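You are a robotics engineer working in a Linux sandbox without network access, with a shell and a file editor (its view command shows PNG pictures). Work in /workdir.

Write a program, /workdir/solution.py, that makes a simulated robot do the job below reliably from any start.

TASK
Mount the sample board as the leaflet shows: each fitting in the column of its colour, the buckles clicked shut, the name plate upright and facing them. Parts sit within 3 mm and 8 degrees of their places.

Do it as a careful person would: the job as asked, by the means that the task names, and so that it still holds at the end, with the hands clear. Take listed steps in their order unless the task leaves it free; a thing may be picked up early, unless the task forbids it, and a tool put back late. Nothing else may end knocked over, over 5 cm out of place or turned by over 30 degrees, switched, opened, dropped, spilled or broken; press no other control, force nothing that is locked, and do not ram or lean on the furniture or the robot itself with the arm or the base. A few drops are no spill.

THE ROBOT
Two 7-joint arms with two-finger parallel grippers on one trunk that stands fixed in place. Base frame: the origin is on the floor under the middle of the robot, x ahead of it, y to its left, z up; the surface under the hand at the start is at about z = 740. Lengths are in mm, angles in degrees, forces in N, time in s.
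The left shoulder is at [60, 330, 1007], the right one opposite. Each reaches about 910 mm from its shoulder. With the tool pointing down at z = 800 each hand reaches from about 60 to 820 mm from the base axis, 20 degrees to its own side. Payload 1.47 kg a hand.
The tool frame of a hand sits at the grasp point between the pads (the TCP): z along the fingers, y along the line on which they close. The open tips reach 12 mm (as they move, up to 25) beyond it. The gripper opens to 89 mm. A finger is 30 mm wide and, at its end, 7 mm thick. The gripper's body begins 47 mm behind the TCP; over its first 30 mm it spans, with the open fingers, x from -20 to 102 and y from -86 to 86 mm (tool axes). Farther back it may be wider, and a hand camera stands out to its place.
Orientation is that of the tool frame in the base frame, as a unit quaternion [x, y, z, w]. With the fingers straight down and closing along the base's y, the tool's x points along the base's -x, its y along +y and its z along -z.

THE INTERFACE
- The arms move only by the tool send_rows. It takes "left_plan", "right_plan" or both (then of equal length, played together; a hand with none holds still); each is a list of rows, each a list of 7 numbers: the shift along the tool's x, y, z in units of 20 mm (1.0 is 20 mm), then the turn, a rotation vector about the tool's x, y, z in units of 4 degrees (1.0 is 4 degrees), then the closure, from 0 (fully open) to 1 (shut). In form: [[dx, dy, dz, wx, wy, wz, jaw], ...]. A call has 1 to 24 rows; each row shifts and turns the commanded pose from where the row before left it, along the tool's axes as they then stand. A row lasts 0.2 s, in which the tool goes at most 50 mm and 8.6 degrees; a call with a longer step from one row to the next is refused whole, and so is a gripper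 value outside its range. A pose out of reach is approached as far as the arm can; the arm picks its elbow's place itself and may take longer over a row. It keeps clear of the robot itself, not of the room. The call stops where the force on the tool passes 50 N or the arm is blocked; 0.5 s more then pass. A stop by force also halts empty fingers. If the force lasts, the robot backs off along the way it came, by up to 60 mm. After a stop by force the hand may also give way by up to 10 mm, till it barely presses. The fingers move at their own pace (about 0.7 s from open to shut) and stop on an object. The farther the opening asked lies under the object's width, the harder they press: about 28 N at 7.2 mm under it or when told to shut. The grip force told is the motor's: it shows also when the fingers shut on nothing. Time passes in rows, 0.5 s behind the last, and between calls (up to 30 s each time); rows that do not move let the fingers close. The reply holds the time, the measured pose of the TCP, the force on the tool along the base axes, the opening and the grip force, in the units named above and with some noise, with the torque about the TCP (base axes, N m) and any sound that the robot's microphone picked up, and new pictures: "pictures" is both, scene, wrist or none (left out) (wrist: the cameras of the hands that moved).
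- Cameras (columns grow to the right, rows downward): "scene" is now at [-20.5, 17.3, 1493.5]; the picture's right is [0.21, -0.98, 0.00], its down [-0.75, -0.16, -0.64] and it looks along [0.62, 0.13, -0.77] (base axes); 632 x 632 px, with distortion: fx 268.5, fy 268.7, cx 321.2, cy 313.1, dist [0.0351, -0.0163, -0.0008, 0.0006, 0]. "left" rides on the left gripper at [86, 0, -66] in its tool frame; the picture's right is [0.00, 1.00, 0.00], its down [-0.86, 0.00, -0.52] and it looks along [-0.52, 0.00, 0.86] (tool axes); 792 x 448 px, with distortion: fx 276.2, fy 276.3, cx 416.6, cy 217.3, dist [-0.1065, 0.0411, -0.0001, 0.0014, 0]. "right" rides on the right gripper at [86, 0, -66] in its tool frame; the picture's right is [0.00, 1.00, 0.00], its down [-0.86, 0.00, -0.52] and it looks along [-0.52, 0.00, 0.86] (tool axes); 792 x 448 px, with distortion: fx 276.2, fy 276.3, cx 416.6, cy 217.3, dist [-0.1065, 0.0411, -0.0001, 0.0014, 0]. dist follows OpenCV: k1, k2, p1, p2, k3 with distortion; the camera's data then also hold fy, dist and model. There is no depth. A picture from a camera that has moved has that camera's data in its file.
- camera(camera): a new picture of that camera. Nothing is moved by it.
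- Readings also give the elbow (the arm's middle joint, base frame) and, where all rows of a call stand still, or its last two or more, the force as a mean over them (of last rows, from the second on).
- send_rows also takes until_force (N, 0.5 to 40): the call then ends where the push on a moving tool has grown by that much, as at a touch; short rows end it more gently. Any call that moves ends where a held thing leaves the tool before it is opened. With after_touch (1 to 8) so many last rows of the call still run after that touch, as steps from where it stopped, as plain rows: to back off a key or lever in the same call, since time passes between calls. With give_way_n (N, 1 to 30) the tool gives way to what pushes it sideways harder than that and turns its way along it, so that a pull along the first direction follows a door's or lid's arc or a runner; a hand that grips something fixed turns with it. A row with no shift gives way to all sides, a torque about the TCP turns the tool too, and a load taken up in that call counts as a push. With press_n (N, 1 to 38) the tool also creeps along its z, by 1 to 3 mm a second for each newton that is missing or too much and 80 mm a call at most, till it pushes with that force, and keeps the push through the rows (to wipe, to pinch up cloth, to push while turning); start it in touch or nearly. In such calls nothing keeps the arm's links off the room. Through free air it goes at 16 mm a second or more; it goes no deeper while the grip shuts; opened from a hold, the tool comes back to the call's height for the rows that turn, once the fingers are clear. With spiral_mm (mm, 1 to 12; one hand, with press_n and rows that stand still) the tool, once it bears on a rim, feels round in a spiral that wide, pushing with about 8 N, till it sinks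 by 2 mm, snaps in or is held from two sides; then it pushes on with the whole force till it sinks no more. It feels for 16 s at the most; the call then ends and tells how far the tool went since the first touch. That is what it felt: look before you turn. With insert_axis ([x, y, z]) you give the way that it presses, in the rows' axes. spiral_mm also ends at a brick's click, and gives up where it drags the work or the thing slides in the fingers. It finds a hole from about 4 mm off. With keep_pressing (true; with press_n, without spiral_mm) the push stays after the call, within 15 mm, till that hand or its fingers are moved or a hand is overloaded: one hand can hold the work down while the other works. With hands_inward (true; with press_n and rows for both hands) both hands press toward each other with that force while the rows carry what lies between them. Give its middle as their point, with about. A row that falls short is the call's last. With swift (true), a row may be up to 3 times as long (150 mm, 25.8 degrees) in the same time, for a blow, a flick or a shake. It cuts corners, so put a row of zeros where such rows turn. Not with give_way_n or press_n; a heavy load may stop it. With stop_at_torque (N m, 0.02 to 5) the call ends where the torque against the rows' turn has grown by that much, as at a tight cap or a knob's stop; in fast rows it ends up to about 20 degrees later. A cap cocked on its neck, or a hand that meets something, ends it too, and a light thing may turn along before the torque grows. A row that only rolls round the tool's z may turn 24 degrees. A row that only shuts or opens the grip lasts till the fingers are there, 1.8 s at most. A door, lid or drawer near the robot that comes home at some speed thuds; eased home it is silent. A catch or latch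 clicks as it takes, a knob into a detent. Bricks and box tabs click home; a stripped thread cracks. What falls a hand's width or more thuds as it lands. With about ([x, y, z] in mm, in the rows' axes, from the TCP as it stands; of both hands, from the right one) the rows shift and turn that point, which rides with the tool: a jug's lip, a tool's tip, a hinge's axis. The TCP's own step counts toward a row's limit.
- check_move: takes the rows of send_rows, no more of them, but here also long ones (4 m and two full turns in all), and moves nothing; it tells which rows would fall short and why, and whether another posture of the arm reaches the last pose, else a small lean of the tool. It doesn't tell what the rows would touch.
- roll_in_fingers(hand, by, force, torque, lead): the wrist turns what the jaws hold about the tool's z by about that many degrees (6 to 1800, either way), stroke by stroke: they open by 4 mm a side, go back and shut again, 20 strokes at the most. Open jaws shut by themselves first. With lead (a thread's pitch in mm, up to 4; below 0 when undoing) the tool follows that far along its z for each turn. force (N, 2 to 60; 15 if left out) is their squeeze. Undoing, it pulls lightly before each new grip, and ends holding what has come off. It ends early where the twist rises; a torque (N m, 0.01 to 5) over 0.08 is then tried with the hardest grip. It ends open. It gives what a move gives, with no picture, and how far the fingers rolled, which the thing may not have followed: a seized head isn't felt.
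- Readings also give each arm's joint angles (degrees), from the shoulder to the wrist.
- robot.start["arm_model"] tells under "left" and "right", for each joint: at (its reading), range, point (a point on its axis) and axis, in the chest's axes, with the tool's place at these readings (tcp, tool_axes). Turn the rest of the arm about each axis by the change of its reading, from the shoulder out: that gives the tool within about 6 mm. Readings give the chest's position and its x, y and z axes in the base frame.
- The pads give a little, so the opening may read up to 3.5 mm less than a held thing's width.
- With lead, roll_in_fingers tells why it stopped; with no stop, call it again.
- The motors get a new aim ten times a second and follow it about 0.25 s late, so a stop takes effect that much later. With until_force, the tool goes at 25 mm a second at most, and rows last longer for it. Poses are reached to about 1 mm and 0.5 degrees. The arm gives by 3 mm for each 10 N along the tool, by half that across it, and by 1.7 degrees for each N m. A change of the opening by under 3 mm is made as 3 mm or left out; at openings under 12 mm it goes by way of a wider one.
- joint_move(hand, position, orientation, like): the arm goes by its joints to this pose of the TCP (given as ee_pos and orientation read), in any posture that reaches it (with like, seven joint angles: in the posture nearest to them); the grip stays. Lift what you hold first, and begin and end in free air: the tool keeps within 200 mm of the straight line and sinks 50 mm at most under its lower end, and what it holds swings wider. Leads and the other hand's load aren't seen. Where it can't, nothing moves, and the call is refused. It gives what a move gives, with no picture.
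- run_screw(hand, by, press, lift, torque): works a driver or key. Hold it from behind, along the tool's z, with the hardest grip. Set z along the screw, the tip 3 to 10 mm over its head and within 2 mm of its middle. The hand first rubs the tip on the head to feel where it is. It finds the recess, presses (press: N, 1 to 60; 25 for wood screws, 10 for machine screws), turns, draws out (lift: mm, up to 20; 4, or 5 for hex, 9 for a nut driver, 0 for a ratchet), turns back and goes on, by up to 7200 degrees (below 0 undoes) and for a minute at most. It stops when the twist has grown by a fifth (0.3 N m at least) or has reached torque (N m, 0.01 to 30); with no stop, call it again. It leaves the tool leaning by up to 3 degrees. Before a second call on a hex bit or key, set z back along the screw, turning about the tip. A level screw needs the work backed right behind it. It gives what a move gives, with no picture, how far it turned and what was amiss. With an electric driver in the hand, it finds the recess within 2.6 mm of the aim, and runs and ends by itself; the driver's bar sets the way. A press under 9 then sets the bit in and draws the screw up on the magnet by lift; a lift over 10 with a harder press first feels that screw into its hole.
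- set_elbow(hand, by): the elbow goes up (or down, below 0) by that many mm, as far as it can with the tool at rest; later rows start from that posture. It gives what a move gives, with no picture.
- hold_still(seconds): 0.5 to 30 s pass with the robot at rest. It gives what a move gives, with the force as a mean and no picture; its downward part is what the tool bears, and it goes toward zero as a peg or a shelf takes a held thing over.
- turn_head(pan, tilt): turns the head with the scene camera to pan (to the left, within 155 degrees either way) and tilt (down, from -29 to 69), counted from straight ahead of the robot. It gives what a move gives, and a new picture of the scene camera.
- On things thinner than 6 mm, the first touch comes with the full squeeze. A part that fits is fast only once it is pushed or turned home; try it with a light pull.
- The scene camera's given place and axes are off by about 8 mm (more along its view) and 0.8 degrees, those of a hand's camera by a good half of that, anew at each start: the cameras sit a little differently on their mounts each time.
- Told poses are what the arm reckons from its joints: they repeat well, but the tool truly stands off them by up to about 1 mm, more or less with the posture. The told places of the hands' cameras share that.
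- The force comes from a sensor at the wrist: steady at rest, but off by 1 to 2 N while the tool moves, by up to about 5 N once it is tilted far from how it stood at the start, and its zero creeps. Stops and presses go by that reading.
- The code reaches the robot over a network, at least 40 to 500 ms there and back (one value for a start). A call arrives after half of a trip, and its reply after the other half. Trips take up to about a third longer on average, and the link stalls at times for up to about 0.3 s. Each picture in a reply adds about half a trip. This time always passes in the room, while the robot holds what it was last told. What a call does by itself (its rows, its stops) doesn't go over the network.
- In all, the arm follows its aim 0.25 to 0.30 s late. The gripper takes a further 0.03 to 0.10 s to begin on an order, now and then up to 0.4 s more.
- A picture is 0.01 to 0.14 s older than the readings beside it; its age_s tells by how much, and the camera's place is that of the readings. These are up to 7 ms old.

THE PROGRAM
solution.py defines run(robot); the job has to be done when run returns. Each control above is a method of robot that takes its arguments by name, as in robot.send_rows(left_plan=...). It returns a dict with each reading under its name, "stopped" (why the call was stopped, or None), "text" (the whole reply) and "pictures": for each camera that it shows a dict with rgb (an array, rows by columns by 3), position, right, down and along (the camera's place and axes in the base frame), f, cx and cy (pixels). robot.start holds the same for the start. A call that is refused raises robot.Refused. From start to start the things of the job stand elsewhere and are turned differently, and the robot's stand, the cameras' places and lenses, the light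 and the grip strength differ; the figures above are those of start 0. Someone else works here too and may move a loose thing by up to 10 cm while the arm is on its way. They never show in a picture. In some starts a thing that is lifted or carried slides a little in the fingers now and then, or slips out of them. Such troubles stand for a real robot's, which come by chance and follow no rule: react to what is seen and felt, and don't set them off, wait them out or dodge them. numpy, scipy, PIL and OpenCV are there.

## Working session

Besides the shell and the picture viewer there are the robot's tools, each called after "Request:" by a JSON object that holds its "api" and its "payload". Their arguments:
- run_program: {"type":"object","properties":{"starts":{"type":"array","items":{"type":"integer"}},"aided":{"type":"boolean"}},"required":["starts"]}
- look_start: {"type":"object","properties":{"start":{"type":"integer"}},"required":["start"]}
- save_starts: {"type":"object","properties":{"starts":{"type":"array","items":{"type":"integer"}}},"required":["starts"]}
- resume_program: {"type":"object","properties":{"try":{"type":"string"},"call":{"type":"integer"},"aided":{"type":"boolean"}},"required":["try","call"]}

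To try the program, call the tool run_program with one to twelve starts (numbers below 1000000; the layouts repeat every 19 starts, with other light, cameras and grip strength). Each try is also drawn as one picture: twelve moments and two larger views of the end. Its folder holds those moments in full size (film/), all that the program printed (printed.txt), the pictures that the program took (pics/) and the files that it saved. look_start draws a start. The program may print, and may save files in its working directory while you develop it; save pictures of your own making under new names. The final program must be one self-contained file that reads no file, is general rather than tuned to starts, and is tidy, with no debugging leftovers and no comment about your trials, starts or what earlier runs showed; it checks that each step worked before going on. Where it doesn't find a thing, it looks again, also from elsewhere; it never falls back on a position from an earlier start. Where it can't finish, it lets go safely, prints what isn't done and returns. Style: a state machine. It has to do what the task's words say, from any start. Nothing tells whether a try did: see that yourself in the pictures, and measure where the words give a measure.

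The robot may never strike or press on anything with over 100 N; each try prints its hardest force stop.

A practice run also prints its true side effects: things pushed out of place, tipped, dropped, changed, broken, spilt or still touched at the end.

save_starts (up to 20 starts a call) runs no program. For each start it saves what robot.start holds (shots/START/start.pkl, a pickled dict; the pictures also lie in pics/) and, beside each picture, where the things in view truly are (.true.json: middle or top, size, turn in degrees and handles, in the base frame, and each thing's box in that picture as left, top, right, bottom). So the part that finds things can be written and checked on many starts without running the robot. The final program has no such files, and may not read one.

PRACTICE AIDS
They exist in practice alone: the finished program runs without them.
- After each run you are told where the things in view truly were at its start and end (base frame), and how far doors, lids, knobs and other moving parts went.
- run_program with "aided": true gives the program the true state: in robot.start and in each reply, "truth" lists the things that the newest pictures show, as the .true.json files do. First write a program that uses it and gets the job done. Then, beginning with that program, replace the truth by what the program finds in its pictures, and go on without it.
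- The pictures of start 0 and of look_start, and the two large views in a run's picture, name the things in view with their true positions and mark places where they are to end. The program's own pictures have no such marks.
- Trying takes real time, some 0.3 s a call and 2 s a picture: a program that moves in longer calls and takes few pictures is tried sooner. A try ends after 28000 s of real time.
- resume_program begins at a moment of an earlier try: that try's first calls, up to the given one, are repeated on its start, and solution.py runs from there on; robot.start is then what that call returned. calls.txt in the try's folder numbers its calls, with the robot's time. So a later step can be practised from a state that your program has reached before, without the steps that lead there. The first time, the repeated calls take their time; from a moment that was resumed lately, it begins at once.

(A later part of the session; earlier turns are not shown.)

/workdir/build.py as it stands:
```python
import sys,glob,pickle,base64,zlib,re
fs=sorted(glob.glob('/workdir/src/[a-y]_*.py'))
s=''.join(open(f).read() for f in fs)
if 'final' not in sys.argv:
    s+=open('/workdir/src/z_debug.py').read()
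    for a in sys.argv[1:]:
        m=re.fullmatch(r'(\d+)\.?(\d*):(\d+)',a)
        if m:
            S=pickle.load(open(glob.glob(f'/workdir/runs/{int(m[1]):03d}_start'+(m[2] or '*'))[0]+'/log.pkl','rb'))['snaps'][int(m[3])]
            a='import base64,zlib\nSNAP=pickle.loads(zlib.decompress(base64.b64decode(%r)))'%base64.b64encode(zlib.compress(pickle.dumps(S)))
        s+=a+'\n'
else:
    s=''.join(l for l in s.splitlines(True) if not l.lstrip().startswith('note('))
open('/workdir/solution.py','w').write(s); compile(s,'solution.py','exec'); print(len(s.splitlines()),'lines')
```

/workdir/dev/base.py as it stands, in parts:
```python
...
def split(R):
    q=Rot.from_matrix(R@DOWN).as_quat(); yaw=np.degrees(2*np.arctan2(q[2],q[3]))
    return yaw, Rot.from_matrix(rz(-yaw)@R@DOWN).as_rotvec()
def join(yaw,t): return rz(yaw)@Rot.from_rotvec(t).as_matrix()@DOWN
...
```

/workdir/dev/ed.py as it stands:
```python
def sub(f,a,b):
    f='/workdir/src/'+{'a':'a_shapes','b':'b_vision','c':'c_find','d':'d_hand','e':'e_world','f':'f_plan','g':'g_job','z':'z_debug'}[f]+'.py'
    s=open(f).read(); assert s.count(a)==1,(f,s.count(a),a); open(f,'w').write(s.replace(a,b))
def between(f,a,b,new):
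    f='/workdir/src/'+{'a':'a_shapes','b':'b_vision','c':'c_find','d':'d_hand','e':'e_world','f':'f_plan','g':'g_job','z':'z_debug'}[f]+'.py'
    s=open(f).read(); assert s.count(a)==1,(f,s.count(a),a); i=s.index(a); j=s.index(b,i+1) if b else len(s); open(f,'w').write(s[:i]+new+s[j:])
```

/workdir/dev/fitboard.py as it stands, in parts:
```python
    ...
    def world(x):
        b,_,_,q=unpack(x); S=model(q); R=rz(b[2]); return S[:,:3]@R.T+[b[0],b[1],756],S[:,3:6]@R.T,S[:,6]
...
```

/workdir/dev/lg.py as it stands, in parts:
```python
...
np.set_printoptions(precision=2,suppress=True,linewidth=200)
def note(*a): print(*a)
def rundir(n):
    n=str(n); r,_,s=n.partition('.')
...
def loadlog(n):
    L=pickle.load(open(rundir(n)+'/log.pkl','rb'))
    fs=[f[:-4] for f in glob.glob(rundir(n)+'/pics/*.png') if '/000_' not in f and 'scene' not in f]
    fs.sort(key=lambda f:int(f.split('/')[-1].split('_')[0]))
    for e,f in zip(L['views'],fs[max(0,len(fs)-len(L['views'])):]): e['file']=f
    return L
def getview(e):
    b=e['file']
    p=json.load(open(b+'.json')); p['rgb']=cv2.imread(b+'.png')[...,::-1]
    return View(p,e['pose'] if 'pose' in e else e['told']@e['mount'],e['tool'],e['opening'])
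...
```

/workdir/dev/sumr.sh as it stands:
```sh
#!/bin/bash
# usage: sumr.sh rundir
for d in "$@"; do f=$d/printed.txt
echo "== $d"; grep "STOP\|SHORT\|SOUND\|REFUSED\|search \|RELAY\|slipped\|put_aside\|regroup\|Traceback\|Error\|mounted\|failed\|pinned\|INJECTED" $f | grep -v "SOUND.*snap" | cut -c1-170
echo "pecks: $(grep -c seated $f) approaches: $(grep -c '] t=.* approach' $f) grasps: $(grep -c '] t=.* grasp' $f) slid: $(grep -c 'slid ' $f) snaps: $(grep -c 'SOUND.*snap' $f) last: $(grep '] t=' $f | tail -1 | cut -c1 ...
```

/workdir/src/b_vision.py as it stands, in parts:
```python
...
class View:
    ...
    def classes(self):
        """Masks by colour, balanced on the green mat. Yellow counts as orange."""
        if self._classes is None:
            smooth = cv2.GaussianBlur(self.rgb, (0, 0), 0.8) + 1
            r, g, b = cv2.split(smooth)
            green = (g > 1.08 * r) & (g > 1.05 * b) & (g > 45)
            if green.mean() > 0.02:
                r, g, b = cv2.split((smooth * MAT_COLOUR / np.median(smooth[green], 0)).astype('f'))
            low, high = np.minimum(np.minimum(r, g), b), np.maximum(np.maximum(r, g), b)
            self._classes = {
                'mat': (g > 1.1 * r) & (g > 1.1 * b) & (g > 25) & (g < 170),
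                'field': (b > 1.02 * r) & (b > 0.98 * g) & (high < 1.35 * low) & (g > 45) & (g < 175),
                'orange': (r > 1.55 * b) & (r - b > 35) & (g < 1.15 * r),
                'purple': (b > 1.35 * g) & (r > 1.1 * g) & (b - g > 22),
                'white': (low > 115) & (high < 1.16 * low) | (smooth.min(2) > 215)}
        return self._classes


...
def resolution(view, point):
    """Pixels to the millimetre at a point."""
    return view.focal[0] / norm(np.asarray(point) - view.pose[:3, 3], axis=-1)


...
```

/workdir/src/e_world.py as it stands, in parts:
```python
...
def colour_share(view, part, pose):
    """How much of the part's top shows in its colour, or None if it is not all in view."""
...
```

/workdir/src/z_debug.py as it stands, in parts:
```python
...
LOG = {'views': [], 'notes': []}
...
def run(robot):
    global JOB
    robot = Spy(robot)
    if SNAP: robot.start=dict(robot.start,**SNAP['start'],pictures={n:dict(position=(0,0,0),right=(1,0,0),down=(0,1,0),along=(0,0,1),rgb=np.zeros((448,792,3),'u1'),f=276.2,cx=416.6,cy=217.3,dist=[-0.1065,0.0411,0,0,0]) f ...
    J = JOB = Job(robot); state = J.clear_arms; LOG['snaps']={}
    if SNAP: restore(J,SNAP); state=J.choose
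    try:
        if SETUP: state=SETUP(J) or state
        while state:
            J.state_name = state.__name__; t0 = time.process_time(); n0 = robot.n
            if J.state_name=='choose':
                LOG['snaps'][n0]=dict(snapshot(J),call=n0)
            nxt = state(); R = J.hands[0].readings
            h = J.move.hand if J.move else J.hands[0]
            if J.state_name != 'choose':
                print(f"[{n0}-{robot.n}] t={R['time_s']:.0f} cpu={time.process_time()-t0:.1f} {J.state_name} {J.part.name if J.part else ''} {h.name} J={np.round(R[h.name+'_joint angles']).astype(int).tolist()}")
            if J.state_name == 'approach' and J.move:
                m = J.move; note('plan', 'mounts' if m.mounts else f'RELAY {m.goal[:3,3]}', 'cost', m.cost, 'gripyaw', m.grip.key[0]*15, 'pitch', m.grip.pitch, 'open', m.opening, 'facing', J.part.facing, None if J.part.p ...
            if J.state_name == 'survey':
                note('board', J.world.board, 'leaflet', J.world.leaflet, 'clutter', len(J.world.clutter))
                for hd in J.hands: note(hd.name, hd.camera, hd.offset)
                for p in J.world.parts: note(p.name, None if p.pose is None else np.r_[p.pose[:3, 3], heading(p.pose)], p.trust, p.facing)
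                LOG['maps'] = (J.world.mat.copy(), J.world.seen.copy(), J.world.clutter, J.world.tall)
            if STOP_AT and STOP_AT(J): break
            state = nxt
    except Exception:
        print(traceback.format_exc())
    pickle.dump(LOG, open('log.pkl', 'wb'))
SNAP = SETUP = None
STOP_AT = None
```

```bash
cd /workdir && cat > /tmp/e.py <<'E'
exec(open('dev/ed.py').read())
sub('b','''            self._classes = {
''','''            pale_yellow = (smooth[..., :2].min(2) > 235) & (b < 0.86 * np.minimum(r, g))
            self._classes = {
''')
sub('b',"""(r - b > 35) & (g < 1.15 * r),""","""(r - b > 35) & (g < 1.15 * r) | pale_yellow,""")
sub('b',"""(smooth.min(2) > 215)}""","""(smooth.min(2) > 215) & ~pale_yellow}""")
sub('z','''def note(*a):
    print(''','''import builtins
_LINES = []
def print(*a):
    _LINES.append(' '.join(map(str, a)))
def note(*a):
    print(''')
sub('z','''    pickle.dump(LOG, open('log.pkl', 'wb'))
''','''    pickle.dump(LOG, open('log.pkl', 'wb')); open('log.txt', 'w').write('\\n'.join(_LINES) + '\\n')
    builtins.print('unmounted:', [p.name for p in J.world.parts if not p.mounted], 'snaps', sum('SOUND' in l and 'snap' in l for l in _LINES))
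''')
E
python /tmp/e.py; sed -i 's#f=$d/printed.txt#f=$d/log.txt; [ -f $f ] || f=$d/printed.txt#' dev/sumr.sh
cat > dev/shares.py <<'E'
exec(open('dev/lg.py').read())
for run in sys.argv[1:]:
    L=loadlog(run); S={}
    for e in L['views']:
        if e['call']<40: continue
        v=getview(e)
        for n,(P,m) in e['parts'].items():
            p=PART[n]
            if P is None or resolution(v,P[:3,3])<0.9: continue
            s=colour_share(v,p,P)
            if s is not None: S.setdefault((e['hand'][0],'plate' if n=='name plate' else p.colour),[]).append((s,e['call'],n))
    print(run)
    for k,x in sorted(S.items()): x.sort(); print('  ',k,len(x),'median',round(x[len(x)//2][0],2),[(round(float(a),2),b,c.split()[-1]) for a,b,c in x[:4]])
E
python dev/shares.py 19.16 19.13
```

```text
19.16
   ('l', 'orange') 43 median 0.96 [(0.61, 406, 'housing'), (0.68, 336, 'ring'), (0.84, 188, 'lock'), (0.84, 342, 'ring')]
   ('l', 'plate') 2 median 0.88 [(0.81, 360, 'plate'), (0.88, 176, 'plate')]
   ('l', 'purple') 56 median 0.93 [(0.79, 346, 'ring'), (0.81, 354, 'end'), (0.82, 360, 'ring'), (0.83, 360, 'lock')]
   ('l', 'white') 65 median 0.93 [(0.48, 336, 'slider'), (0.65, 390, 'slider'), (0.73, 372, 'slider'), (0.76, 300, 'slider')]
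   ('r', 'orange') 28 median 0.94 [(0.6, 447, 'slider'), (0.66, 447, 'ring'), (0.67, 287, 'ring'), (0.79, 287, 'lock')]
   ('r', 'plate') 7 median 0.87 [(0.76, 151, 'plate'), (0.83, 46, 'plate'), (0.86, 70, 'plate'), (0.87, 157, 'plate')]
   ('r', 'purple') 47 median 0.88 [(0.61, 419, 'slider'), (0.65, 419, 'ring'), (0.72, 151, 'ring'), (0.74, 88, 'slider')]
   ('r', 'white') 39 median 0.87 [(0.66, 411, 'slider'), (0.71, 287, 'slider'), (0.74, 143, 'slider'), (0.76, 139, 'lock')]
19.13
   ('l', 'orange') 40 median 0.97 [(0.76, 349, 'ring'), (0.77, 325, 'ring'), (0.83, 432, 'slider'), (0.83, 438, 'slider')]
   ('l', 'plate') 3 median 1.0 [(0.97, 148, 'plate'), (1.0, 154, 'plate'), (1.0, 364, 'plate')]
   ('l', 'purple') 40 median 0.93 [(0.76, 319, 'ring'), (0.76, 325, 'ring'), (0.8, 432, 'slider'), (0.8, 438, 'slider')]
   ('l', 'white') 39 median 0.9 [(0.79, 158, 'prong'), (0.79, 400, 'slider'), (0.81, 386, 'prong'), (0.81, 394, 'slider')]
   ('r', 'orange') 49 median 0.98 [(0.7, 508, 'slider'), (0.84, 344, 'ring'), (0.91, 530, 'slider'), (0.92, 524, 'slider')]
   ('r', 'plate') 7 median 1.0 [(0.84, 271, 'plate'), (0.89, 215, 'plate'), (1.0, 43, 'plate'), (1.0, 82, 'plate')]
   ('r', 'purple') 68 median 0.97 [(0.79, 173, 'slider'), (0.85, 413, 'ring'), (0.86, 215, 'lock'), (0.87, 288, 'lock')]
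   ('r', 'white') 59 median 0.94 [(0.0, 182, 'end'), (0.74, 344, 'slider'), (0.76, 245, 'ring'), (0.77, 288, 'ring')]
```

```bash
cd /workdir && python build.py
```

```text
2466 lines
```

Request:
{"api": "run_program", "payload": {"starts": [226,202,224,216,209,208]}}

```text
start 226: the program ran to its end; ended at 801 s after 493 calls; force stops 0; side effects: none; picture: runs/022_start226/film.png
truly, at the start (base frame, mm): orange buckle housing middle [574.0, 341.0, 746.0], turned -91.0 degrees; orange strap slider middle [573.0, 396.0, 744.0], turned 94.0 degrees; orange strap ring middle [578.0, 277.0, 744.0], turned -18.0 degrees; orange barrel lock middle [424.0, -365.0, 755.0], turned 31.0 degrees; orange cord end middle [543.0, -415.0, 749.0], turned -18.0 degrees; purple buckle housing middle [622.0, -182.0, 746.0], turned -82.0 degrees; purple strap slider middle [373.0, 431.0, 744.0], turned 18.0 degrees; purple strap ring middle [767.0, 444.0, 744.0], turned 117.0 degrees; purple barrel lock middle [467.0, -291.0, 755.0], turned 33.0 degrees; purple cord end middle [401.0, -112.0, 749.0], turned 52.0 degrees; white buckle housing middle [443.0, 386.0, 746.0], turned -83.0 degrees; white strap slider middle [522.0, -298.0, 744.0], turned 79.0 degrees; white strap ring middle [556.0, 535.0, 744.0], turned 177.0 degrees; white barrel lock middle [572.0, -221.0, 755.0], turned 11.0 degrees; white cord end middle [449.0, 484.0, 749.0], turned 101.0 degrees; name plate middle [358.0, -211.0, 756.0], turned 99.0 degrees
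truly, at the end (base frame, mm): orange buckle housing middle [493.0, 165.0, 762.0], turned -90.0 degrees; orange strap slider middle [544.0, 165.0, 760.0], turned 91.0 degrees; orange strap ring middle [585.0, 165.0, 760.0], turned -90.0 degrees; orange barrel lock middle [630.0, 187.0, 771.0], turned -90.0 degrees; orange cord end middle [630.0, 143.0, 765.0], turned 11.0 degrees; purple buckle housing middle [493.0, 71.0, 762.0], turned -90.0 degrees; purple strap slider middle [544.0, 70.0, 760.0], turned -89.0 degrees; purple strap ring middle [586.0, 70.0, 760.0], turned -90.0 degrees; purple barrel lock middle [630.0, 93.0, 771.0], turned 89.0 degrees; purple cord end middle [630.0, 49.0, 765.0], turned 7.0 degrees; white buckle housing middle [493.0, -25.0, 762.0], turned -90.0 degrees; white strap slider middle [545.0, -24.0, 760.0], turned 90.0 degrees; white strap ring middle [587.0, -24.0, 760.0], turned -90.0 degrees; white barrel lock middle [629.0, -2.0, 771.0], turned 88.0 degrees; white cord end middle [630.0, -47.0, 765.0], turned 56.0 degrees; name plate middle [658.0, 71.0, 773.0], turned -89.0 degrees
unmounted: [] snaps 3

start 202: the program ran to its end; ended at 1044 s after 611 calls; force stops 0; side effects: none; picture: runs/022_start202/film.png
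truly, at the start (base frame, mm): orange buckle housing middle [522.0, 378.0, 746.0], turned -85.0 degrees; orange strap slider middle [511.0, 547.0, 744.0], turned -168.0 degrees; orange strap ring middle [505.0, 440.0, 744.0], turned 31.0 degrees; orange barrel lock middle [618.0, -80.0, 755.0], turned -25.0 degrees; orange cord end middle [350.0, -150.0, 749.0], turned -96.0 degrees; purple buckle housing middle [460.0, -137.0, 746.0], turned -110.0 degrees; purple strap slider middle [338.0, 551.0, 744.0], turned 173.0 degrees; purple strap ring middle [479.0, 281.0, 744.0], turned -60.0 degrees; purple barrel lock middle [487.0, -277.0, 755.0], turned -24.0 degrees; purple cord end middle [613.0, -284.0, 749.0], turned 65.0 degrees; white buckle housing middle [301.0, 398.0, 746.0], turned -104.0 degrees; white strap slider middle [533.0, -420.0, 744.0], turned -126.0 degrees; white strap ring middle [632.0, 469.0, 744.0], turned -139.0 degrees; white barrel lock middle [295.0, -238.0, 755.0], turned -56.0 degrees; white cord end middle [408.0, 333.0, 749.0], turned 132.0 degrees; name plate middle [586.0, -180.0, 756.0], turned -70.0 degrees
truly, at the end (base frame, mm): orange buckle housing middle [393.0, 166.0, 762.0], turned -90.0 degrees; orange strap slider middle [444.0, 165.0, 760.0], turned 90.0 degrees; orange strap ring middle [484.0, 165.0, 760.0], turned -90.0 degrees; orange barrel lock middle [529.0, 187.0, 771.0], turned 88.0 degrees; orange cord end middle [530.0, 144.0, 765.0], turned -66.0 degrees; purple buckle housing middle [393.0, 70.0, 762.0], turned -90.0 degrees; purple strap slider middle [444.0, 70.0, 760.0], turned 90.0 degrees; purple strap ring middle [486.0, 70.0, 760.0], turned -90.0 degrees; purple barrel lock middle [530.0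, 93.0, 771.0], turned 89.0 degrees; purple cord end middle [530.0, 48.0, 765.0], turned 95.0 degrees; white buckle housing middle [393.0, -25.0, 762.0], turned -90.0 degrees; white strap slider middle [444.0, -24.0, 760.0], turned -90.0 degrees; white strap ring middle [487.0, -25.0, 760.0], turned -90.0 degrees; white barrel lock middle [530.0, -2.0, 771.0], turned 90.0 degrees; white cord end middle [531.0, -47.0, 765.0], turned 102.0 degrees; name plate middle [558.0, 71.0, 773.0], turned -90.0 degrees
unmounted: [] snaps 3

start 224: the program ran to its end; ended at 849 s after 524 calls; force stops 0; side effects: none; picture: runs/022_start224/film.png
truly, at the start (base frame, mm): orange buckle housing middle [531.0, 335.0, 746.0], turned -114.0 degrees; orange strap slider middle [622.0, 298.0, 744.0], turned -85.0 degrees; orange strap ring middle [605.0, 168.0, 744.0], turned 47.0 degrees; orange barrel lock middle [439.0, -315.0, 755.0], turned -165.0 degrees; orange cord end middle [423.0, -225.0, 749.0], turned -85.0 degrees; purple buckle housing middle [724.0, -226.0, 746.0], turned -90.0 degrees; purple strap slider middle [671.0, 223.0, 744.0], turned 118.0 degrees; purple strap ring middle [680.0, 292.0, 744.0], turned 127.0 degrees; purple barrel lock middle [493.0, -495.0, 755.0], turned 170.0 degrees; purple cord end middle [616.0, -254.0, 749.0], turned -163.0 degrees; white buckle housing middle [452.0, 250.0, 746.0], turned -93.0 degrees; white strap slider middle [507.0, -314.0, 744.0], turned -54.0 degrees; white strap ring middle [814.0, 416.0, 744.0], turned -160.0 degrees; white barrel lock middle [636.0, -497.0, 755.0], turned -113.0 degrees; white cord end middle [769.0, 130.0, 749.0], turned -127.0 degrees; name plate middle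 [832.0, -318.0, 756.0], turned -174.0 degrees
truly, at the end (base frame, mm): orange buckle housing middle [542.0, 66.0, 762.0], turned -90.0 degrees; orange strap slider middle [594.0, 65.0, 760.0], turned -90.0 degrees; orange strap ring middle [635.0, 65.0, 760.0], turned -89.0 degrees; orange barrel lock middle [680.0, 87.0, 771.0], turned 89.0 degrees; orange cord end middle [680.0, 43.0, 765.0], turned -69.0 degrees; purple buckle housing middle [543.0, -30.0, 762.0], turned -90.0 degrees; purple strap slider middle [594.0, -30.0, 760.0], turned 91.0 degrees; purple strap ring middle [636.0, -30.0, 760.0], turned -90.0 degrees; purple barrel lock middle [680.0, -7.0, 771.0], turned -91.0 degrees; purple cord end middle [680.0, -52.0, 765.0], turned -147.0 degrees; white buckle housing middle [544.0, -124.0, 762.0], turned -90.0 degrees; white strap slider middle [595.0, -124.0, 760.0], turned 90.0 degrees; white strap ring middle [636.0, -124.0, 760.0], turned -90.0 degrees; white barrel lock middle [680.0, -102.0, 771.0], turned 92.0 degrees; white cord end middle [680.0, -146.0, 765.0], turned -132.0 degrees; name plate middle [708.0, -30.0, 773.0], turned -90.0 degrees
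unmounted: [] snaps 3

start 216: the program ran to its end; ended at 885 s after 524 calls; force stops 0; side effects: none; picture: runs/022_start216/film.png
truly, at the start (base frame, mm): orange buckle housing middle [549.0, 459.0, 746.0], turned -76.0 degrees; orange strap slider middle [592.0, 383.0, 744.0], turned -84.0 degrees; orange strap ring middle [641.0, 388.0, 744.0], turned -15.0 degrees; orange barrel lock middle [349.0, -9.0, 755.0], turned 34.0 degrees; orange cord end middle [668.0, -152.0, 749.0], turned 139.0 degrees; purple buckle housing middle [605.0, -123.0, 746.0], turned -65.0 degrees; purple strap slider middle [692.0, 317.0, 744.0], turned -81.0 degrees; purple strap ring middle [617.0, 321.0, 744.0], turned 30.0 degrees; purple barrel lock middle [363.0, -364.0, 755.0], turned 32.0 degrees; purple cord end middle [460.0, -79.0, 749.0], turned -156.0 degrees; white buckle housing middle [414.0, 434.0, 746.0], turned -79.0 degrees; white strap slider middle [391.0, -284.0, 744.0], turned -85.0 degrees; white strap ring middle [620.0, 528.0, 744.0], turned 172.0 degrees; white barrel lock middle [604.0, -331.0, 755.0], turned -149.0 degrees; white cord end middle [452.0, 516.0, 749.0], turned -98.0 degrees; name plate middle [558.0, -191.0, 756.0], turned 19.0 degrees
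truly, at the end (base frame, mm): orange buckle housing middle [493.0, 215.0, 762.0], turned -90.0 degrees; orange strap slider middle [544.0, 215.0, 760.0], turned 90.0 degrees; orange strap ring middle [585.0, 215.0, 760.0], turned -89.0 degrees; orange barrel lock middle [630.0, 238.0, 771.0], turned 88.0 degrees; orange cord end middle [630.0, 193.0, 765.0], turned 170.0 degrees; purple buckle housing middle [493.0, 120.0, 762.0], turned -90.0 degrees; purple strap slider middle [544.0, 120.0, 760.0], turned -90.0 degrees; purple strap ring middle [585.0, 120.0, 760.0], turned -90.0 degrees; purple barrel lock middle [630.0, 143.0, 771.0], turned 94.0 degrees; purple cord end middle [630.0, 98.0, 765.0], turned -141.0 degrees; white buckle housing middle [493.0, 25.0, 762.0], turned -90.0 degrees; white strap slider middle [543.0, 26.0, 760.0], turned 90.0 degrees; white strap ring middle [586.0, 25.0, 760.0], turned -90.0 degrees; white barrel lock middle [630.0, 48.0, 771.0], turned -90.0 degrees; white cord end middle [630.0, 3.0, 765.0], turned -157.0 degrees; name plate middle [658.0, 121.0, 773.0], turned -90.0 degrees
unmounted: [] snaps 3

start 209: the program ran to its end; ended at 1069 s after 527 calls; force stops 0; side effects: none; picture: runs/022_start209/film.png
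truly, at the start (base frame, mm): orange buckle housing middle [477.0, 431.0, 746.0], turned -107.0 degrees; orange strap slider middle [426.0, 332.0, 744.0], turned 161.0 degrees; orange strap ring middle [668.0, 524.0, 744.0], turned -119.0 degrees; orange barrel lock middle [507.0, -223.0, 755.0], turned -119.0 degrees; orange cord end middle [534.0, -317.0, 749.0], turned -10.0 degrees; purple buckle housing middle [579.0, -135.0, 746.0], turned -106.0 degrees; purple strap slider middle [737.0, 326.0, 744.0], turned 31.0 degrees; purple strap ring middle [595.0, 543.0, 744.0], turned 32.0 degrees; purple barrel lock middle [416.0, 3.0, 755.0], turned -158.0 degrees; purple cord end middle [553.0, -282.0, 749.0], turned 176.0 degrees; white buckle housing middle [528.0, 351.0, 746.0], turned -81.0 degrees; white strap slider middle [597.0, -217.0, 744.0], turned -152.0 degrees; white strap ring middle [463.0, 551.0, 744.0], turned -149.0 degrees; white barrel lock middle [762.0, -338.0, 755.0], turned 156.0 degrees; white cord end middle [596.0, 272.0, 749.0], turned -1.0 degrees; name plate middle [736.0, -222.0, 756.0], turned 167.0 degrees
truly, at the end (base frame, mm): orange buckle housing middle [542.0, 166.0, 762.0], turned -90.0 degrees; orange strap slider middle [595.0, 166.0, 760.0], turned 90.0 degrees; orange strap ring middle [634.0, 165.0, 760.0], turned -90.0 degrees; orange barrel lock middle [680.0, 188.0, 771.0], turned -90.0 degrees; orange cord end middle [680.0, 143.0, 765.0], turned 20.0 degrees; purple buckle housing middle [543.0, 71.0, 762.0], turned -90.0 degrees; purple strap slider middle [594.0, 71.0, 760.0], turned -89.0 degrees; purple strap ring middle [636.0, 71.0, 760.0], turned -90.0 degrees; purple barrel lock middle [680.0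, 92.0, 771.0], turned 90.0 degrees; purple cord end middle [680.0, 49.0, 765.0], turned -153.0 degrees; white buckle housing middle [543.0, -24.0, 762.0], turned -90.0 degrees; white strap slider middle [595.0, -24.0, 760.0], turned -90.0 degrees; white strap ring middle [637.0, -24.0, 760.0], turned -90.0 degrees; white barrel lock middle [680.0, -2.0, 771.0], turned -94.0 degrees; white cord end middle [680.0, -46.0, 765.0], turned 59.0 degrees; name plate middle [708.0, 70.0, 773.0], turned -90.0 degrees
unmounted: [] snaps 3

start 208: the program ran to its end; ended at 869 s after 517 calls; force stops 0; side effects: none; picture: runs/022_start208/film.png
truly, at the start (base frame, mm): orange buckle housing middle [429.0, 459.0, 746.0], turned -89.0 degrees; orange strap slider middle [636.0, 298.0, 744.0], turned -15.0 degrees; orange strap ring middle [560.0, 432.0, 744.0], turned -117.0 degrees; orange barrel lock middle [460.0, -361.0, 755.0], turned 78.0 degrees; orange cord end middle [409.0, -321.0, 749.0], turned -49.0 degrees; purple buckle housing middle [597.0, -136.0, 746.0], turned -94.0 degrees; purple strap slider middle [367.0, 471.0, 744.0], turned -64.0 degrees; purple strap ring middle [643.0, 411.0, 744.0], turned -73.0 degrees; purple barrel lock middle [786.0, -214.0, 755.0], turned -1.0 degrees; purple cord end middle [692.0, -164.0, 749.0], turned 162.0 degrees; white buckle housing middle [502.0, 342.0, 746.0], turned -86.0 degrees; white strap slider middle [446.0, -159.0, 744.0], turned -20.0 degrees; white strap ring middle [418.0, 322.0, 744.0], turned 65.0 degrees; white barrel lock middle [719.0, 37.0, 755.0], turned 116.0 degrees; white cord end middle [586.0, 263.0, 749.0], turned 22.0 degrees; name plate middle [663.0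, -226.0, 756.0], turned 20.0 degrees
truly, at the end (base frame, mm): orange buckle housing middle [492.0, 166.0, 762.0], turned -90.0 degrees; orange strap slider middle [544.0, 165.0, 760.0], turned -89.0 degrees; orange strap ring middle [584.0, 165.0, 760.0], turned -90.0 degrees; orange barrel lock middle [631.0, 187.0, 771.0], turned 91.0 degrees; orange cord end middle [630.0, 143.0, 765.0], turned -5.0 degrees; purple buckle housing middle [493.0, 69.0, 762.0], turned -90.0 degrees; purple strap slider middle [544.0, 70.0, 760.0], turned 91.0 degrees; purple strap ring middle [585.0, 70.0, 760.0], turned -89.0 degrees; purple barrel lock middle [630.0, 92.0, 771.0], turned -90.0 degrees; purple cord end middle [630.0, 48.0, 765.0], turned 178.0 degrees; white buckle housing middle [494.0, -25.0, 762.0], turned -90.0 degrees; white strap slider middle [545.0, -25.0, 760.0], turned -89.0 degrees; white strap ring middle [586.0, -25.0, 760.0], turned -90.0 degrees; white barrel lock middle [631.0, -3.0, 771.0], turned -90.0 degrees; white cord end middle [631.0, -47.0, 765.0], turned -52.0 degrees; name plate middle [658.0, 71.0, 773.0], turned -90.0 degrees
unmounted: [] snaps 3
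```

```bash
cd /workdir && dev/sumr.sh runs/022_start*; for d in runs/022_start*; do echo $d; grep -h seated $d/log.txt | grep -v "(0, 0)" | awk '{printf "%s%s ", $2, $3}'; echo; grep "confirm.*inf" $d/log.txt; done
```

```text
== runs/022_start202
    pinned white barrel lock [528.71  -0.05 764.  ] 0.899 132.613 [529.69  -2.51 755.22  -0.77   0.22  -0.78]
[111-119] t=214 cpu=3.0 search white barrel lock right J=[33, 30, 0, 93, 0, 56, 33]
    pinned orange barrel lock [523.82 182.89 764.  ] 0.791 375.651 [528.49 187.39 784.95 -23.93 171.57   5.66]
    pinned orange barrel lock [523.18 191.57 764.  ] 0.734 378.543 [528.91 187.38 755.35   0.96   0.16 -13.81]
[154-214] t=381 cpu=5.6 search orange barrel lock right J=[-8, 55, 0, 37, -1, 88, -165]
    pinned orange barrel lock [524.34 183.11 764.  ] 0.782 379.229 [ 529.13  187.58  784.94   29.83 -177.31    0.88]
[214-221] t=394 cpu=2.3 search orange barrel lock right J=[48, 63, -3, 37, 3, 80, 6]
    plan RELAY [610.03 190.   754.82] cost 33.747 gripyaw 240 pitch 55 open 28.016 facing 0.0 [ 529.13  187.58  784.94   29.83 -177.31    0.88]
    REFUSED
    SHORT 228 time_s: 412.8
    pinned orange barrel lock [610.26 207.71 748.  ] 0.954 528.586 [609.78 222.02 748.8   72.7   66.44 -62.76]
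[241-249] t=447 cpu=3.0 search orange barrel lock right J=[42, 64, -2, 35, 2, 80, 102]
    plan RELAY [624.53 205.   746.42] cost 7.406 gripyaw 90 pitch -35 open 27.899 facing 0.0 [609.78 222.02 748.8   72.7   66.44 -62.76]
    pinned orange barrel lock [624.1  206.52 748.  ] 0.955 452.251 [625.27 208.11 739.41   1.63  -0.14 -10.51]
[262-270] t=489 cpu=2.5 search orange barrel lock right J=[43, 64, -4, 37, 4, 80, 100]
pecks: 20 approaches: 22 grasps: 22 slid: 3 snaps: 3 last: [610-611] t=1044 cpu=0.0 finish orange b
== runs/022_start208
    plan RELAY [535.  25. 756.] cost 23.794 gripyaw 345 pitch -10 open 28.0 facing 0.6 [ 786.19 -214.    740.      0.      0.     86.92]
    REFUSED
    plan RELAY [ 535. -110.  740.] cost 9.78 gripyaw 180 pitch 0 open 28.0 facing 0.6 [ 459.96 -361.39  740.      0.      0.    -13.98]
    plan RELAY [ 460. -215.  740.] cost 9.6 gripyaw 45 pitch 0 open 27.7 facing 0.0 [ 408.93 -321.75  740.      0.      0.      0.  ]
pecks: 16 approaches: 23 grasps: 23 slid: 5 snaps: 3 last: [516-517] t=869 cpu=0.0 finish orange bu
== runs/022_start209
    plan RELAY [535.  -5. 756.] cost 9.831 gripyaw 90 pitch 0 open 22.0 facing 1.0 [ 735.71 -222.17  740.     -0.     -0.   -103.17]
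    plan RELAY [565. 115. 756.] cost 9.598 gripyaw 0 pitch 0 open 27.7 facing 0.0 [595.37 272.12 740.     0.     0.     0.  ]
    plan RELAY [ 520. -170.  740.] cost 11.74 gripyaw 45 pitch 0 open 27.7 facing 0.0 [ 552.68 -282.18  740.      0.      0.      0.  ]
    plan RELAY [ 520. -170.  740.] cost 9.066 gripyaw 45 pitch 0 open 27.7 facing 0.0 [ 533.11 -316.5   740.      0.      0.      0.  ]
pecks: 20 approaches: 23 grasps: 23 slid: 3 snaps: 3 last: [526-527] t=1068 cpu=0.0 finish orange b
== runs/022_start216
    STOP 2 joint_move stopped (right hand): the arm was blocked; the commanded pose is now the measured one
    STOP 3 joint_move stopped (right hand): the arm was blocked; the commanded pose is now the measured one
    plan RELAY [ 475. -155.  740.] cost 8.731 gripyaw 0 pitch 0 open 28.0 facing 0.6 [ 362.61 -363.11  740.      0.      0.    -58.39]
    STOP 115 send_rows stopped in row 1 (right hand): the held thing left the tool; the commanded pose is now the measured one
The purple barrel lock slipped out of the fingers.
    pinned purple barrel lock [ 476.1  -175.95  748.  ] 0.963 426.625 [ 474.45 -162.05  747.45   64.19   70.86  -63.08]
[115-123] t=228 cpu=2.5 search purple barrel lock right J=[21, 10, 0, 124, 0, 46, 21]
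    plan RELAY [ 475.   -199.94  740.03] cost 4.45 gripyaw 270 pitch 55 open 27.994 facing 0.0 [ 474.45 -162.05  747.45   64.19   70.86  -63.08]
    pinned purple barrel lock [ 479.37 -199.31  748.  ] 0.911 366.718 [ 475.11 -199.79  738.66   -1.     -1.2     1.59]
[136-144] t=269 cpu=2.1 search purple barrel lock right J=[17, 2, -3, 134, 0, 44, 93]
    plan RELAY [610. -65. 740.] cost 10.762 gripyaw 0 pitch 0 open 27.7 facing 0.0 [ 667.44 -151.78  740.      0.      0.      0.  ]
    plan RELAY [ 490. -155.  740.] cost 8.744 gripyaw 180 pitch 0 open 47.0 facing 0.0 [ 499.9  -294.08  740.      0.      0.      5.8 ]
pecks: 17 approaches: 23 grasps: 23 slid: 3 snaps: 3 last: [523-524] t=885 cpu=0.0 finish orange bu
== runs/022_start224
    plan RELAY [ 535. -155.  756.] cost 8.686 gripyaw 0 pitch 0 open 28.0 facing 0.6 [ 438.4  -314.65  740.      0.      0.    105.83]
    plan RELAY [580.  25. 756.] cost 24.145 gripyaw 0 pitch -10 open 27.7 facing 0.0 [768.45 130.91 740.     0.     0.     0.  ]
    plan RELAY [ 490. -155.  756.] cost 8.58 gripyaw 0 pitch 0 open 27.7 facing 0.0 [ 422.63 -224.46  740.      0.      0.      0.  ]
    plan RELAY [565.  25. 756.] cost 27.792 gripyaw 270 pitch 10 open 41.33 facing 0.0 [813.5  416.57 740.     0.     0.   -69.45]
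pecks: 18 approaches: 23 grasps: 23 slid: 3 snaps: 3 last: [523-524] t=849 cpu=0.0 finish orange bu
== runs/022_start226
    plan RELAY [ 520. -110.  740.] cost 9.534 gripyaw 0 pitch 0 open 28.0 facing 0.6 [ 424.1  -364.98  740.      0.      0.    121.07]
    plan RELAY [ 565. -125.  740.] cost 9.075 gripyaw 15 pitch 0 open 27.7 facing 0.0 [ 543.   -414.65  740.      0.      0.      0.  ]
pecks: 19 approaches: 21 grasps: 21 slid: 3 snaps: 3 last: [492-493] t=801 cpu=0.0 finish orange bu
runs/022_start202
(1.1,0) (1.1,0) (-1.1,0) 
    confirm white barrel lock (inf, inf) 0.0
    confirm orange barrel lock (inf, inf) 0.0
runs/022_start208

runs/022_start209
(1.1,0) (1.1,0) (-1.1,0) (1.1,0) 
runs/022_start216
(1.1,0) 
runs/022_start224
(1.1,0) (1.1,0) 
runs/022_start226
(1.1,0) (1.1,0) (-1.1,0) 
```

```bash
cd /workdir && cat > /tmp/t.py <<'E'
exec(open('dev/lg.py').read())
L=loadlog('22.216'); st=pickle.load(open('shots/216/start.pkl','rb'))
for h in ('left','right'): print(h,st[h+'_ee_pos'],st[h+'_joint angles'],st[h+'_elbow'])
for n in range(1,7):
    k,kw,r=L['calls'][n]; print(n,k,{a:np.round(b).tolist() if a!='hand' else b for a,b in kw.items() if 'plan' not in a},r['stopped'],r['time_s'])
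    for h in ('left','right'): print('    ',h,r[h+'_ee_pos'],r[h+'_joint angles'],r[h+'_elbow'],r[h+'_contact_force'])
E
python /tmp/t.py; head -n 8 runs/022_start216/calls.txt | cut -c1-300
```

```text
left [490.2, 284.8, 1004.6] [39.9, -9.9, -31.7, 119.7, -5.5, 68.8, -169.4] [73.0, 354.9, 1302.9]
right [433.4, -161.5, 1058.6] [85.3, -23.5, -50.5, 115.4, -18.2, 80.5, -139.6] [94.2, -419.1, 1289.0]
1 joint_move {'hand': 'left', 'position': [310.0, 400.0, 950.0], 'orientation': [-0.0, 1.0, 0.0, 0.0], 'like': [-16.0, -43.0, -0.0, 156.0, -0.0, 68.0, -160.0]} None 2.1
     left [310.0, 400.2, 949.5] [-12.8, -43.2, -2.6, 155.8, -1.8, 67.4, -158.5] [-99.0, 296.0, 1256.2] [0.0, -0.2, -0.1]
     right [433.4, -161.4, 1058.6] [85.4, -23.5, -50.5, 115.4, -18.2, 80.5, -139.6] [93.0, -419.0, 1289.1] [-0.1, 0.0, 0.3]
2 joint_move {'hand': 'right', 'position': [310.0, -400.0, 950.0], 'orientation': [0.0, 1.0, 0.0, 0.0], 'like': [-16.0, -43.0, 0.0, 156.0, 0.0, 68.0, -160.0]} stopped (right hand): the arm was blocked; the commanded pose is now the measured one 3.7
     left [310.1, 400.3, 949.9] [-12.8, -43.3, -2.6, 155.7, -1.8, 67.5, -158.5] [-99.0, 296.0, 1256.2] [0.0, 0.1, -0.2]
     right [420.8, -217.9, 1043.2] [66.2, -27.4, -41.1, 123.4, -15.1, 78.1, -143.0] [51.0, -435.1, 1284.8] [0.0, 0.0, 0.0]
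3 joint_move {'hand': 'right', 'position': [310.0, -400.0, 950.0], 'orientation': [0.0, 1.0, 0.0, 0.0], 'like': [-16.0, -43.0, 0.0, 156.0, 0.0, 68.0, -160.0]} stopped (right hand): the arm was blocked; the commanded pose is now the measured one 6.5
     left [309.9, 399.9, 950.1] [-12.8, -43.3, -2.6, 155.8, -1.8, 67.6, -158.5] [-99.0, 296.0, 1256.2] [0.2, 0.0, -0.1]
     right [420.2, -223.8, 1041.8] [60.1, -26.0, -37.3, 124.1, -12.7, 77.3, -145.5] [42.0, -424.9, 1288.9] [0.0, -0.2, 0.1]
4 joint_move {'hand': 'left', 'position': [470.0, 163.0, 845.0], 'orientation': [-0.0, 1.0, 0.0, 0.0], 'like': [22.0, 5.0, 0.0, 132.0, -0.0, 42.0, -150.0]} None 8.3
     left [470.5, 162.8, 844.7] [18.3, 5.5, 3.9, 132.4, -1.0, 42.3, -149.0] [135.0, 301.0, 1293.8] [0.1, 0.2, -0.4]
     right [420.1, -224.1, 1041.8] [60.1, -26.0, -37.3, 124.1, -12.7, 77.3, -145.5] [42.0, -424.9, 1288.9] [-0.1, 0.0, 0.0]
5 send_rows {} None 9.6
     left [470.5, 162.7, 844.8] [18.3, 5.4, 4.0, 132.5, -0.9, 42.0, -149.0] [135.0, 301.0, 1293.8] [0.1, 0.2, -0.1]
     right [420.1, -223.7, 1041.8] [60.2, -26.0, -37.3, 124.1, -12.7, 77.3, -145.5] [42.0, -424.9, 1288.9] [0.0, 0.0, 0.0]
6 send_rows {'until_force': 4} stopped in row 15 (left hand): the force on the tool changed by as much as was asked; the commanded pose now lies on the row's line, as far along as the tool got 13.2
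     left [470.5, 163.1, 781.0] [21.0, 13.9, 1.2, 134.4, -0.9, 31.7, -149.0] [173.0, 285.9, 1279.0] [-0.1, 0.3, 0.9]
     right [420.1, -223.7, 1041.8] [60.1, -26.0, -37.3, 124.1, -12.7, 77.3, -145.5] [42.0, -424.9, 1288.9] [0.1, -0.1, 0.0]
1 2.1 s joint_move
2 3.7 s joint_move
3 6.5 s joint_move
4 8.3 s joint_move
5 9.6 s send_rows
6 13.2 s send_rows
7 14.0 s send_rows
8 16.0 s send_rows
```

View /workdir/runs/022_start216/film.png

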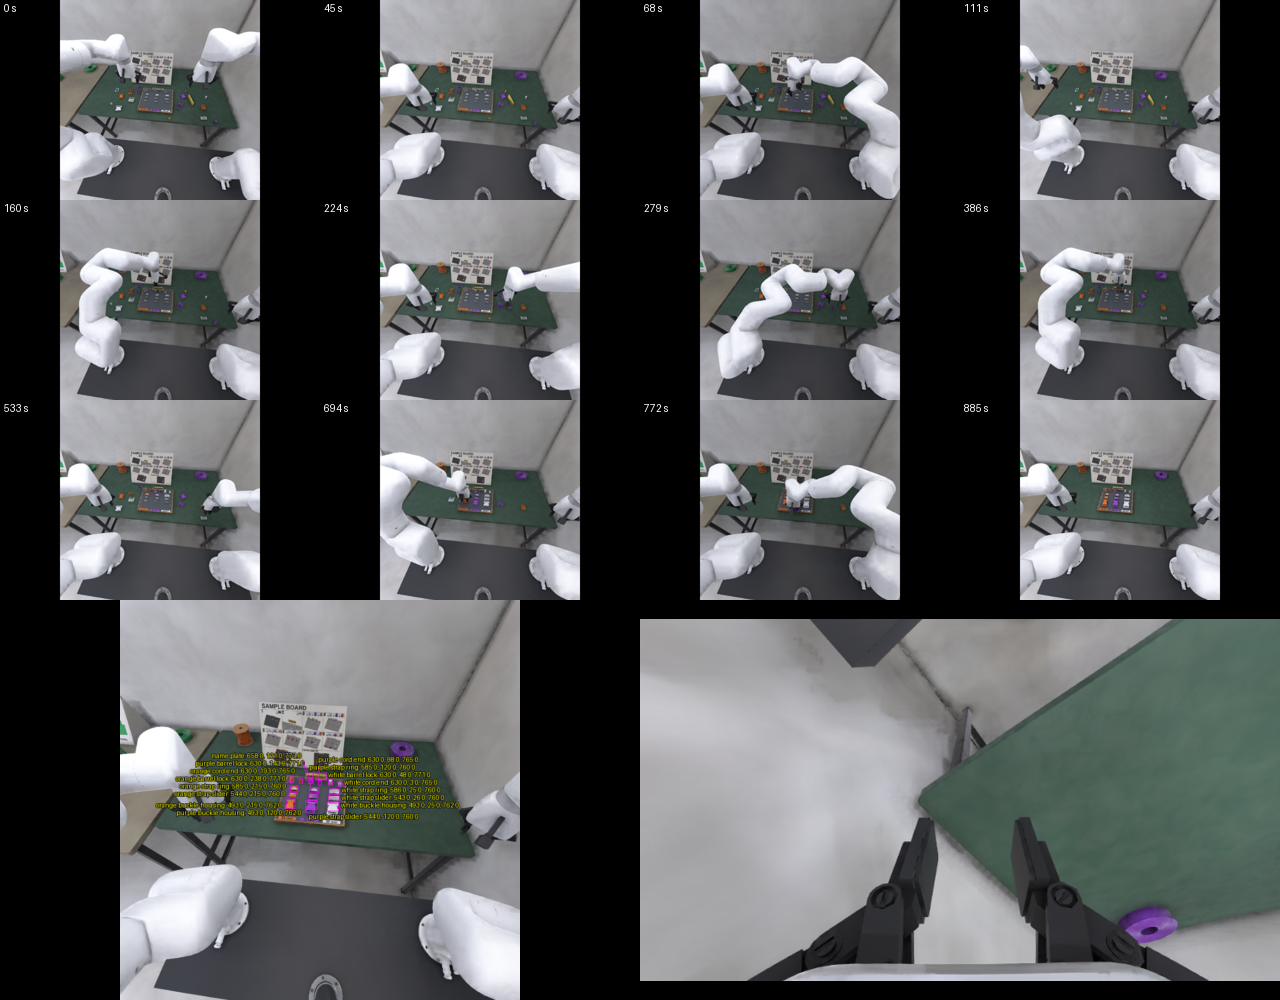

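```bash
cd /workdir && cp solution.py /tmp/sol_022.py && cat > solution.py <<'E'
def run(robot):
    for pan,tilt in ((-85,25),(-130,25),(-45,25)):
        r=robot.turn_head(pan=pan,tilt=tilt)
    print(r['right_joint angles'], r['right_elbow'])
E
```

```text
(no output)
```

Request:
{"api": "resume_program", "payload": {"try": "022_start216", "call": 2}}

```text
start 216: the program ran to its end; ended at 10 s after 3 calls; force stops 0; side effects: none; picture: runs/023_start216/film.png
truly, at the start (base frame, mm): orange buckle housing middle [549.0, 459.0, 746.0], turned -76.0 degrees; orange strap slider middle [592.0, 383.0, 744.0], turned -84.0 degrees; orange strap ring middle [641.0, 388.0, 744.0], turned -15.0 degrees; orange barrel lock middle [349.0, -9.0, 755.0], turned 34.0 degrees; orange cord end middle [668.0, -152.0, 749.0], turned 139.0 degrees; purple buckle housing middle [605.0, -123.0, 746.0], turned -65.0 degrees; purple strap slider middle [692.0, 317.0, 744.0], turned -81.0 degrees; purple strap ring middle [617.0, 321.0, 744.0], turned 30.0 degrees; purple barrel lock middle [363.0, -364.0, 755.0], turned 32.0 degrees; purple cord end middle [460.0, -79.0, 749.0], turned -156.0 degrees; white buckle housing middle [414.0, 434.0, 746.0], turned -79.0 degrees; white strap slider middle [391.0, -284.0, 744.0], turned -85.0 degrees; white strap ring middle [620.0, 528.0, 744.0], turned 172.0 degrees; white barrel lock middle [604.0, -331.0, 755.0], turned -149.0 degrees; white cord end middle [452.0, 516.0, 749.0], turned -98.0 degrees; name plate middle [558.0, -191.0, 756.0], turned 19.0 degrees
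truly, at the end (base frame, mm): orange buckle housing middle [549.0, 459.0, 746.0], turned -76.0 degrees; orange strap slider middle [592.0, 383.0, 744.0], turned -84.0 degrees; orange strap ring middle [641.0, 388.0, 744.0], turned -15.0 degrees; orange barrel lock middle [349.0, -9.0, 755.0], turned 34.0 degrees; orange cord end middle [668.0, -152.0, 749.0], turned 139.0 degrees; purple buckle housing middle [605.0, -123.0, 746.0], turned -65.0 degrees; purple strap slider middle [692.0, 317.0, 744.0], turned -81.0 degrees; purple strap ring middle [617.0, 321.0, 744.0], turned 30.0 degrees; purple barrel lock middle [363.0, -364.0, 755.0], turned 32.0 degrees; purple cord end middle [460.0, -79.0, 749.0], turned -156.0 degrees; white buckle housing middle [414.0, 434.0, 746.0], turned -79.0 degrees; white strap slider middle [391.0, -284.0, 744.0], turned -85.0 degrees; white strap ring middle [620.0, 528.0, 744.0], turned 172.0 degrees; white barrel lock middle [604.0, -331.0, 755.0], turned -149.0 degrees; white cord end middle [452.0, 516.0, 749.0], turned -98.0 degrees; name plate middle [558.0, -191.0, 756.0], turned 19.0 degrees
[66.2, -27.4, -41.1, 123.5, -15.1, 78.1, -143.0] [51.0, -434.9, 1285.0]
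```

```bash
cd /workdir && cp /tmp/sol_022.py solution.py; ls runs/023_start216/pics; python -c "
import cv2,glob,numpy as np
fs=sorted(glob.glob('runs/023_start216/pics/*scene.png'))[-3:]
cv2.imwrite('v/a.png',np.hstack([cv2.imread(f) for f in fs]))"
```

```text
003_scene.json
003_scene.png
004_scene.json
004_scene.png
005_scene.json
005_scene.png
```

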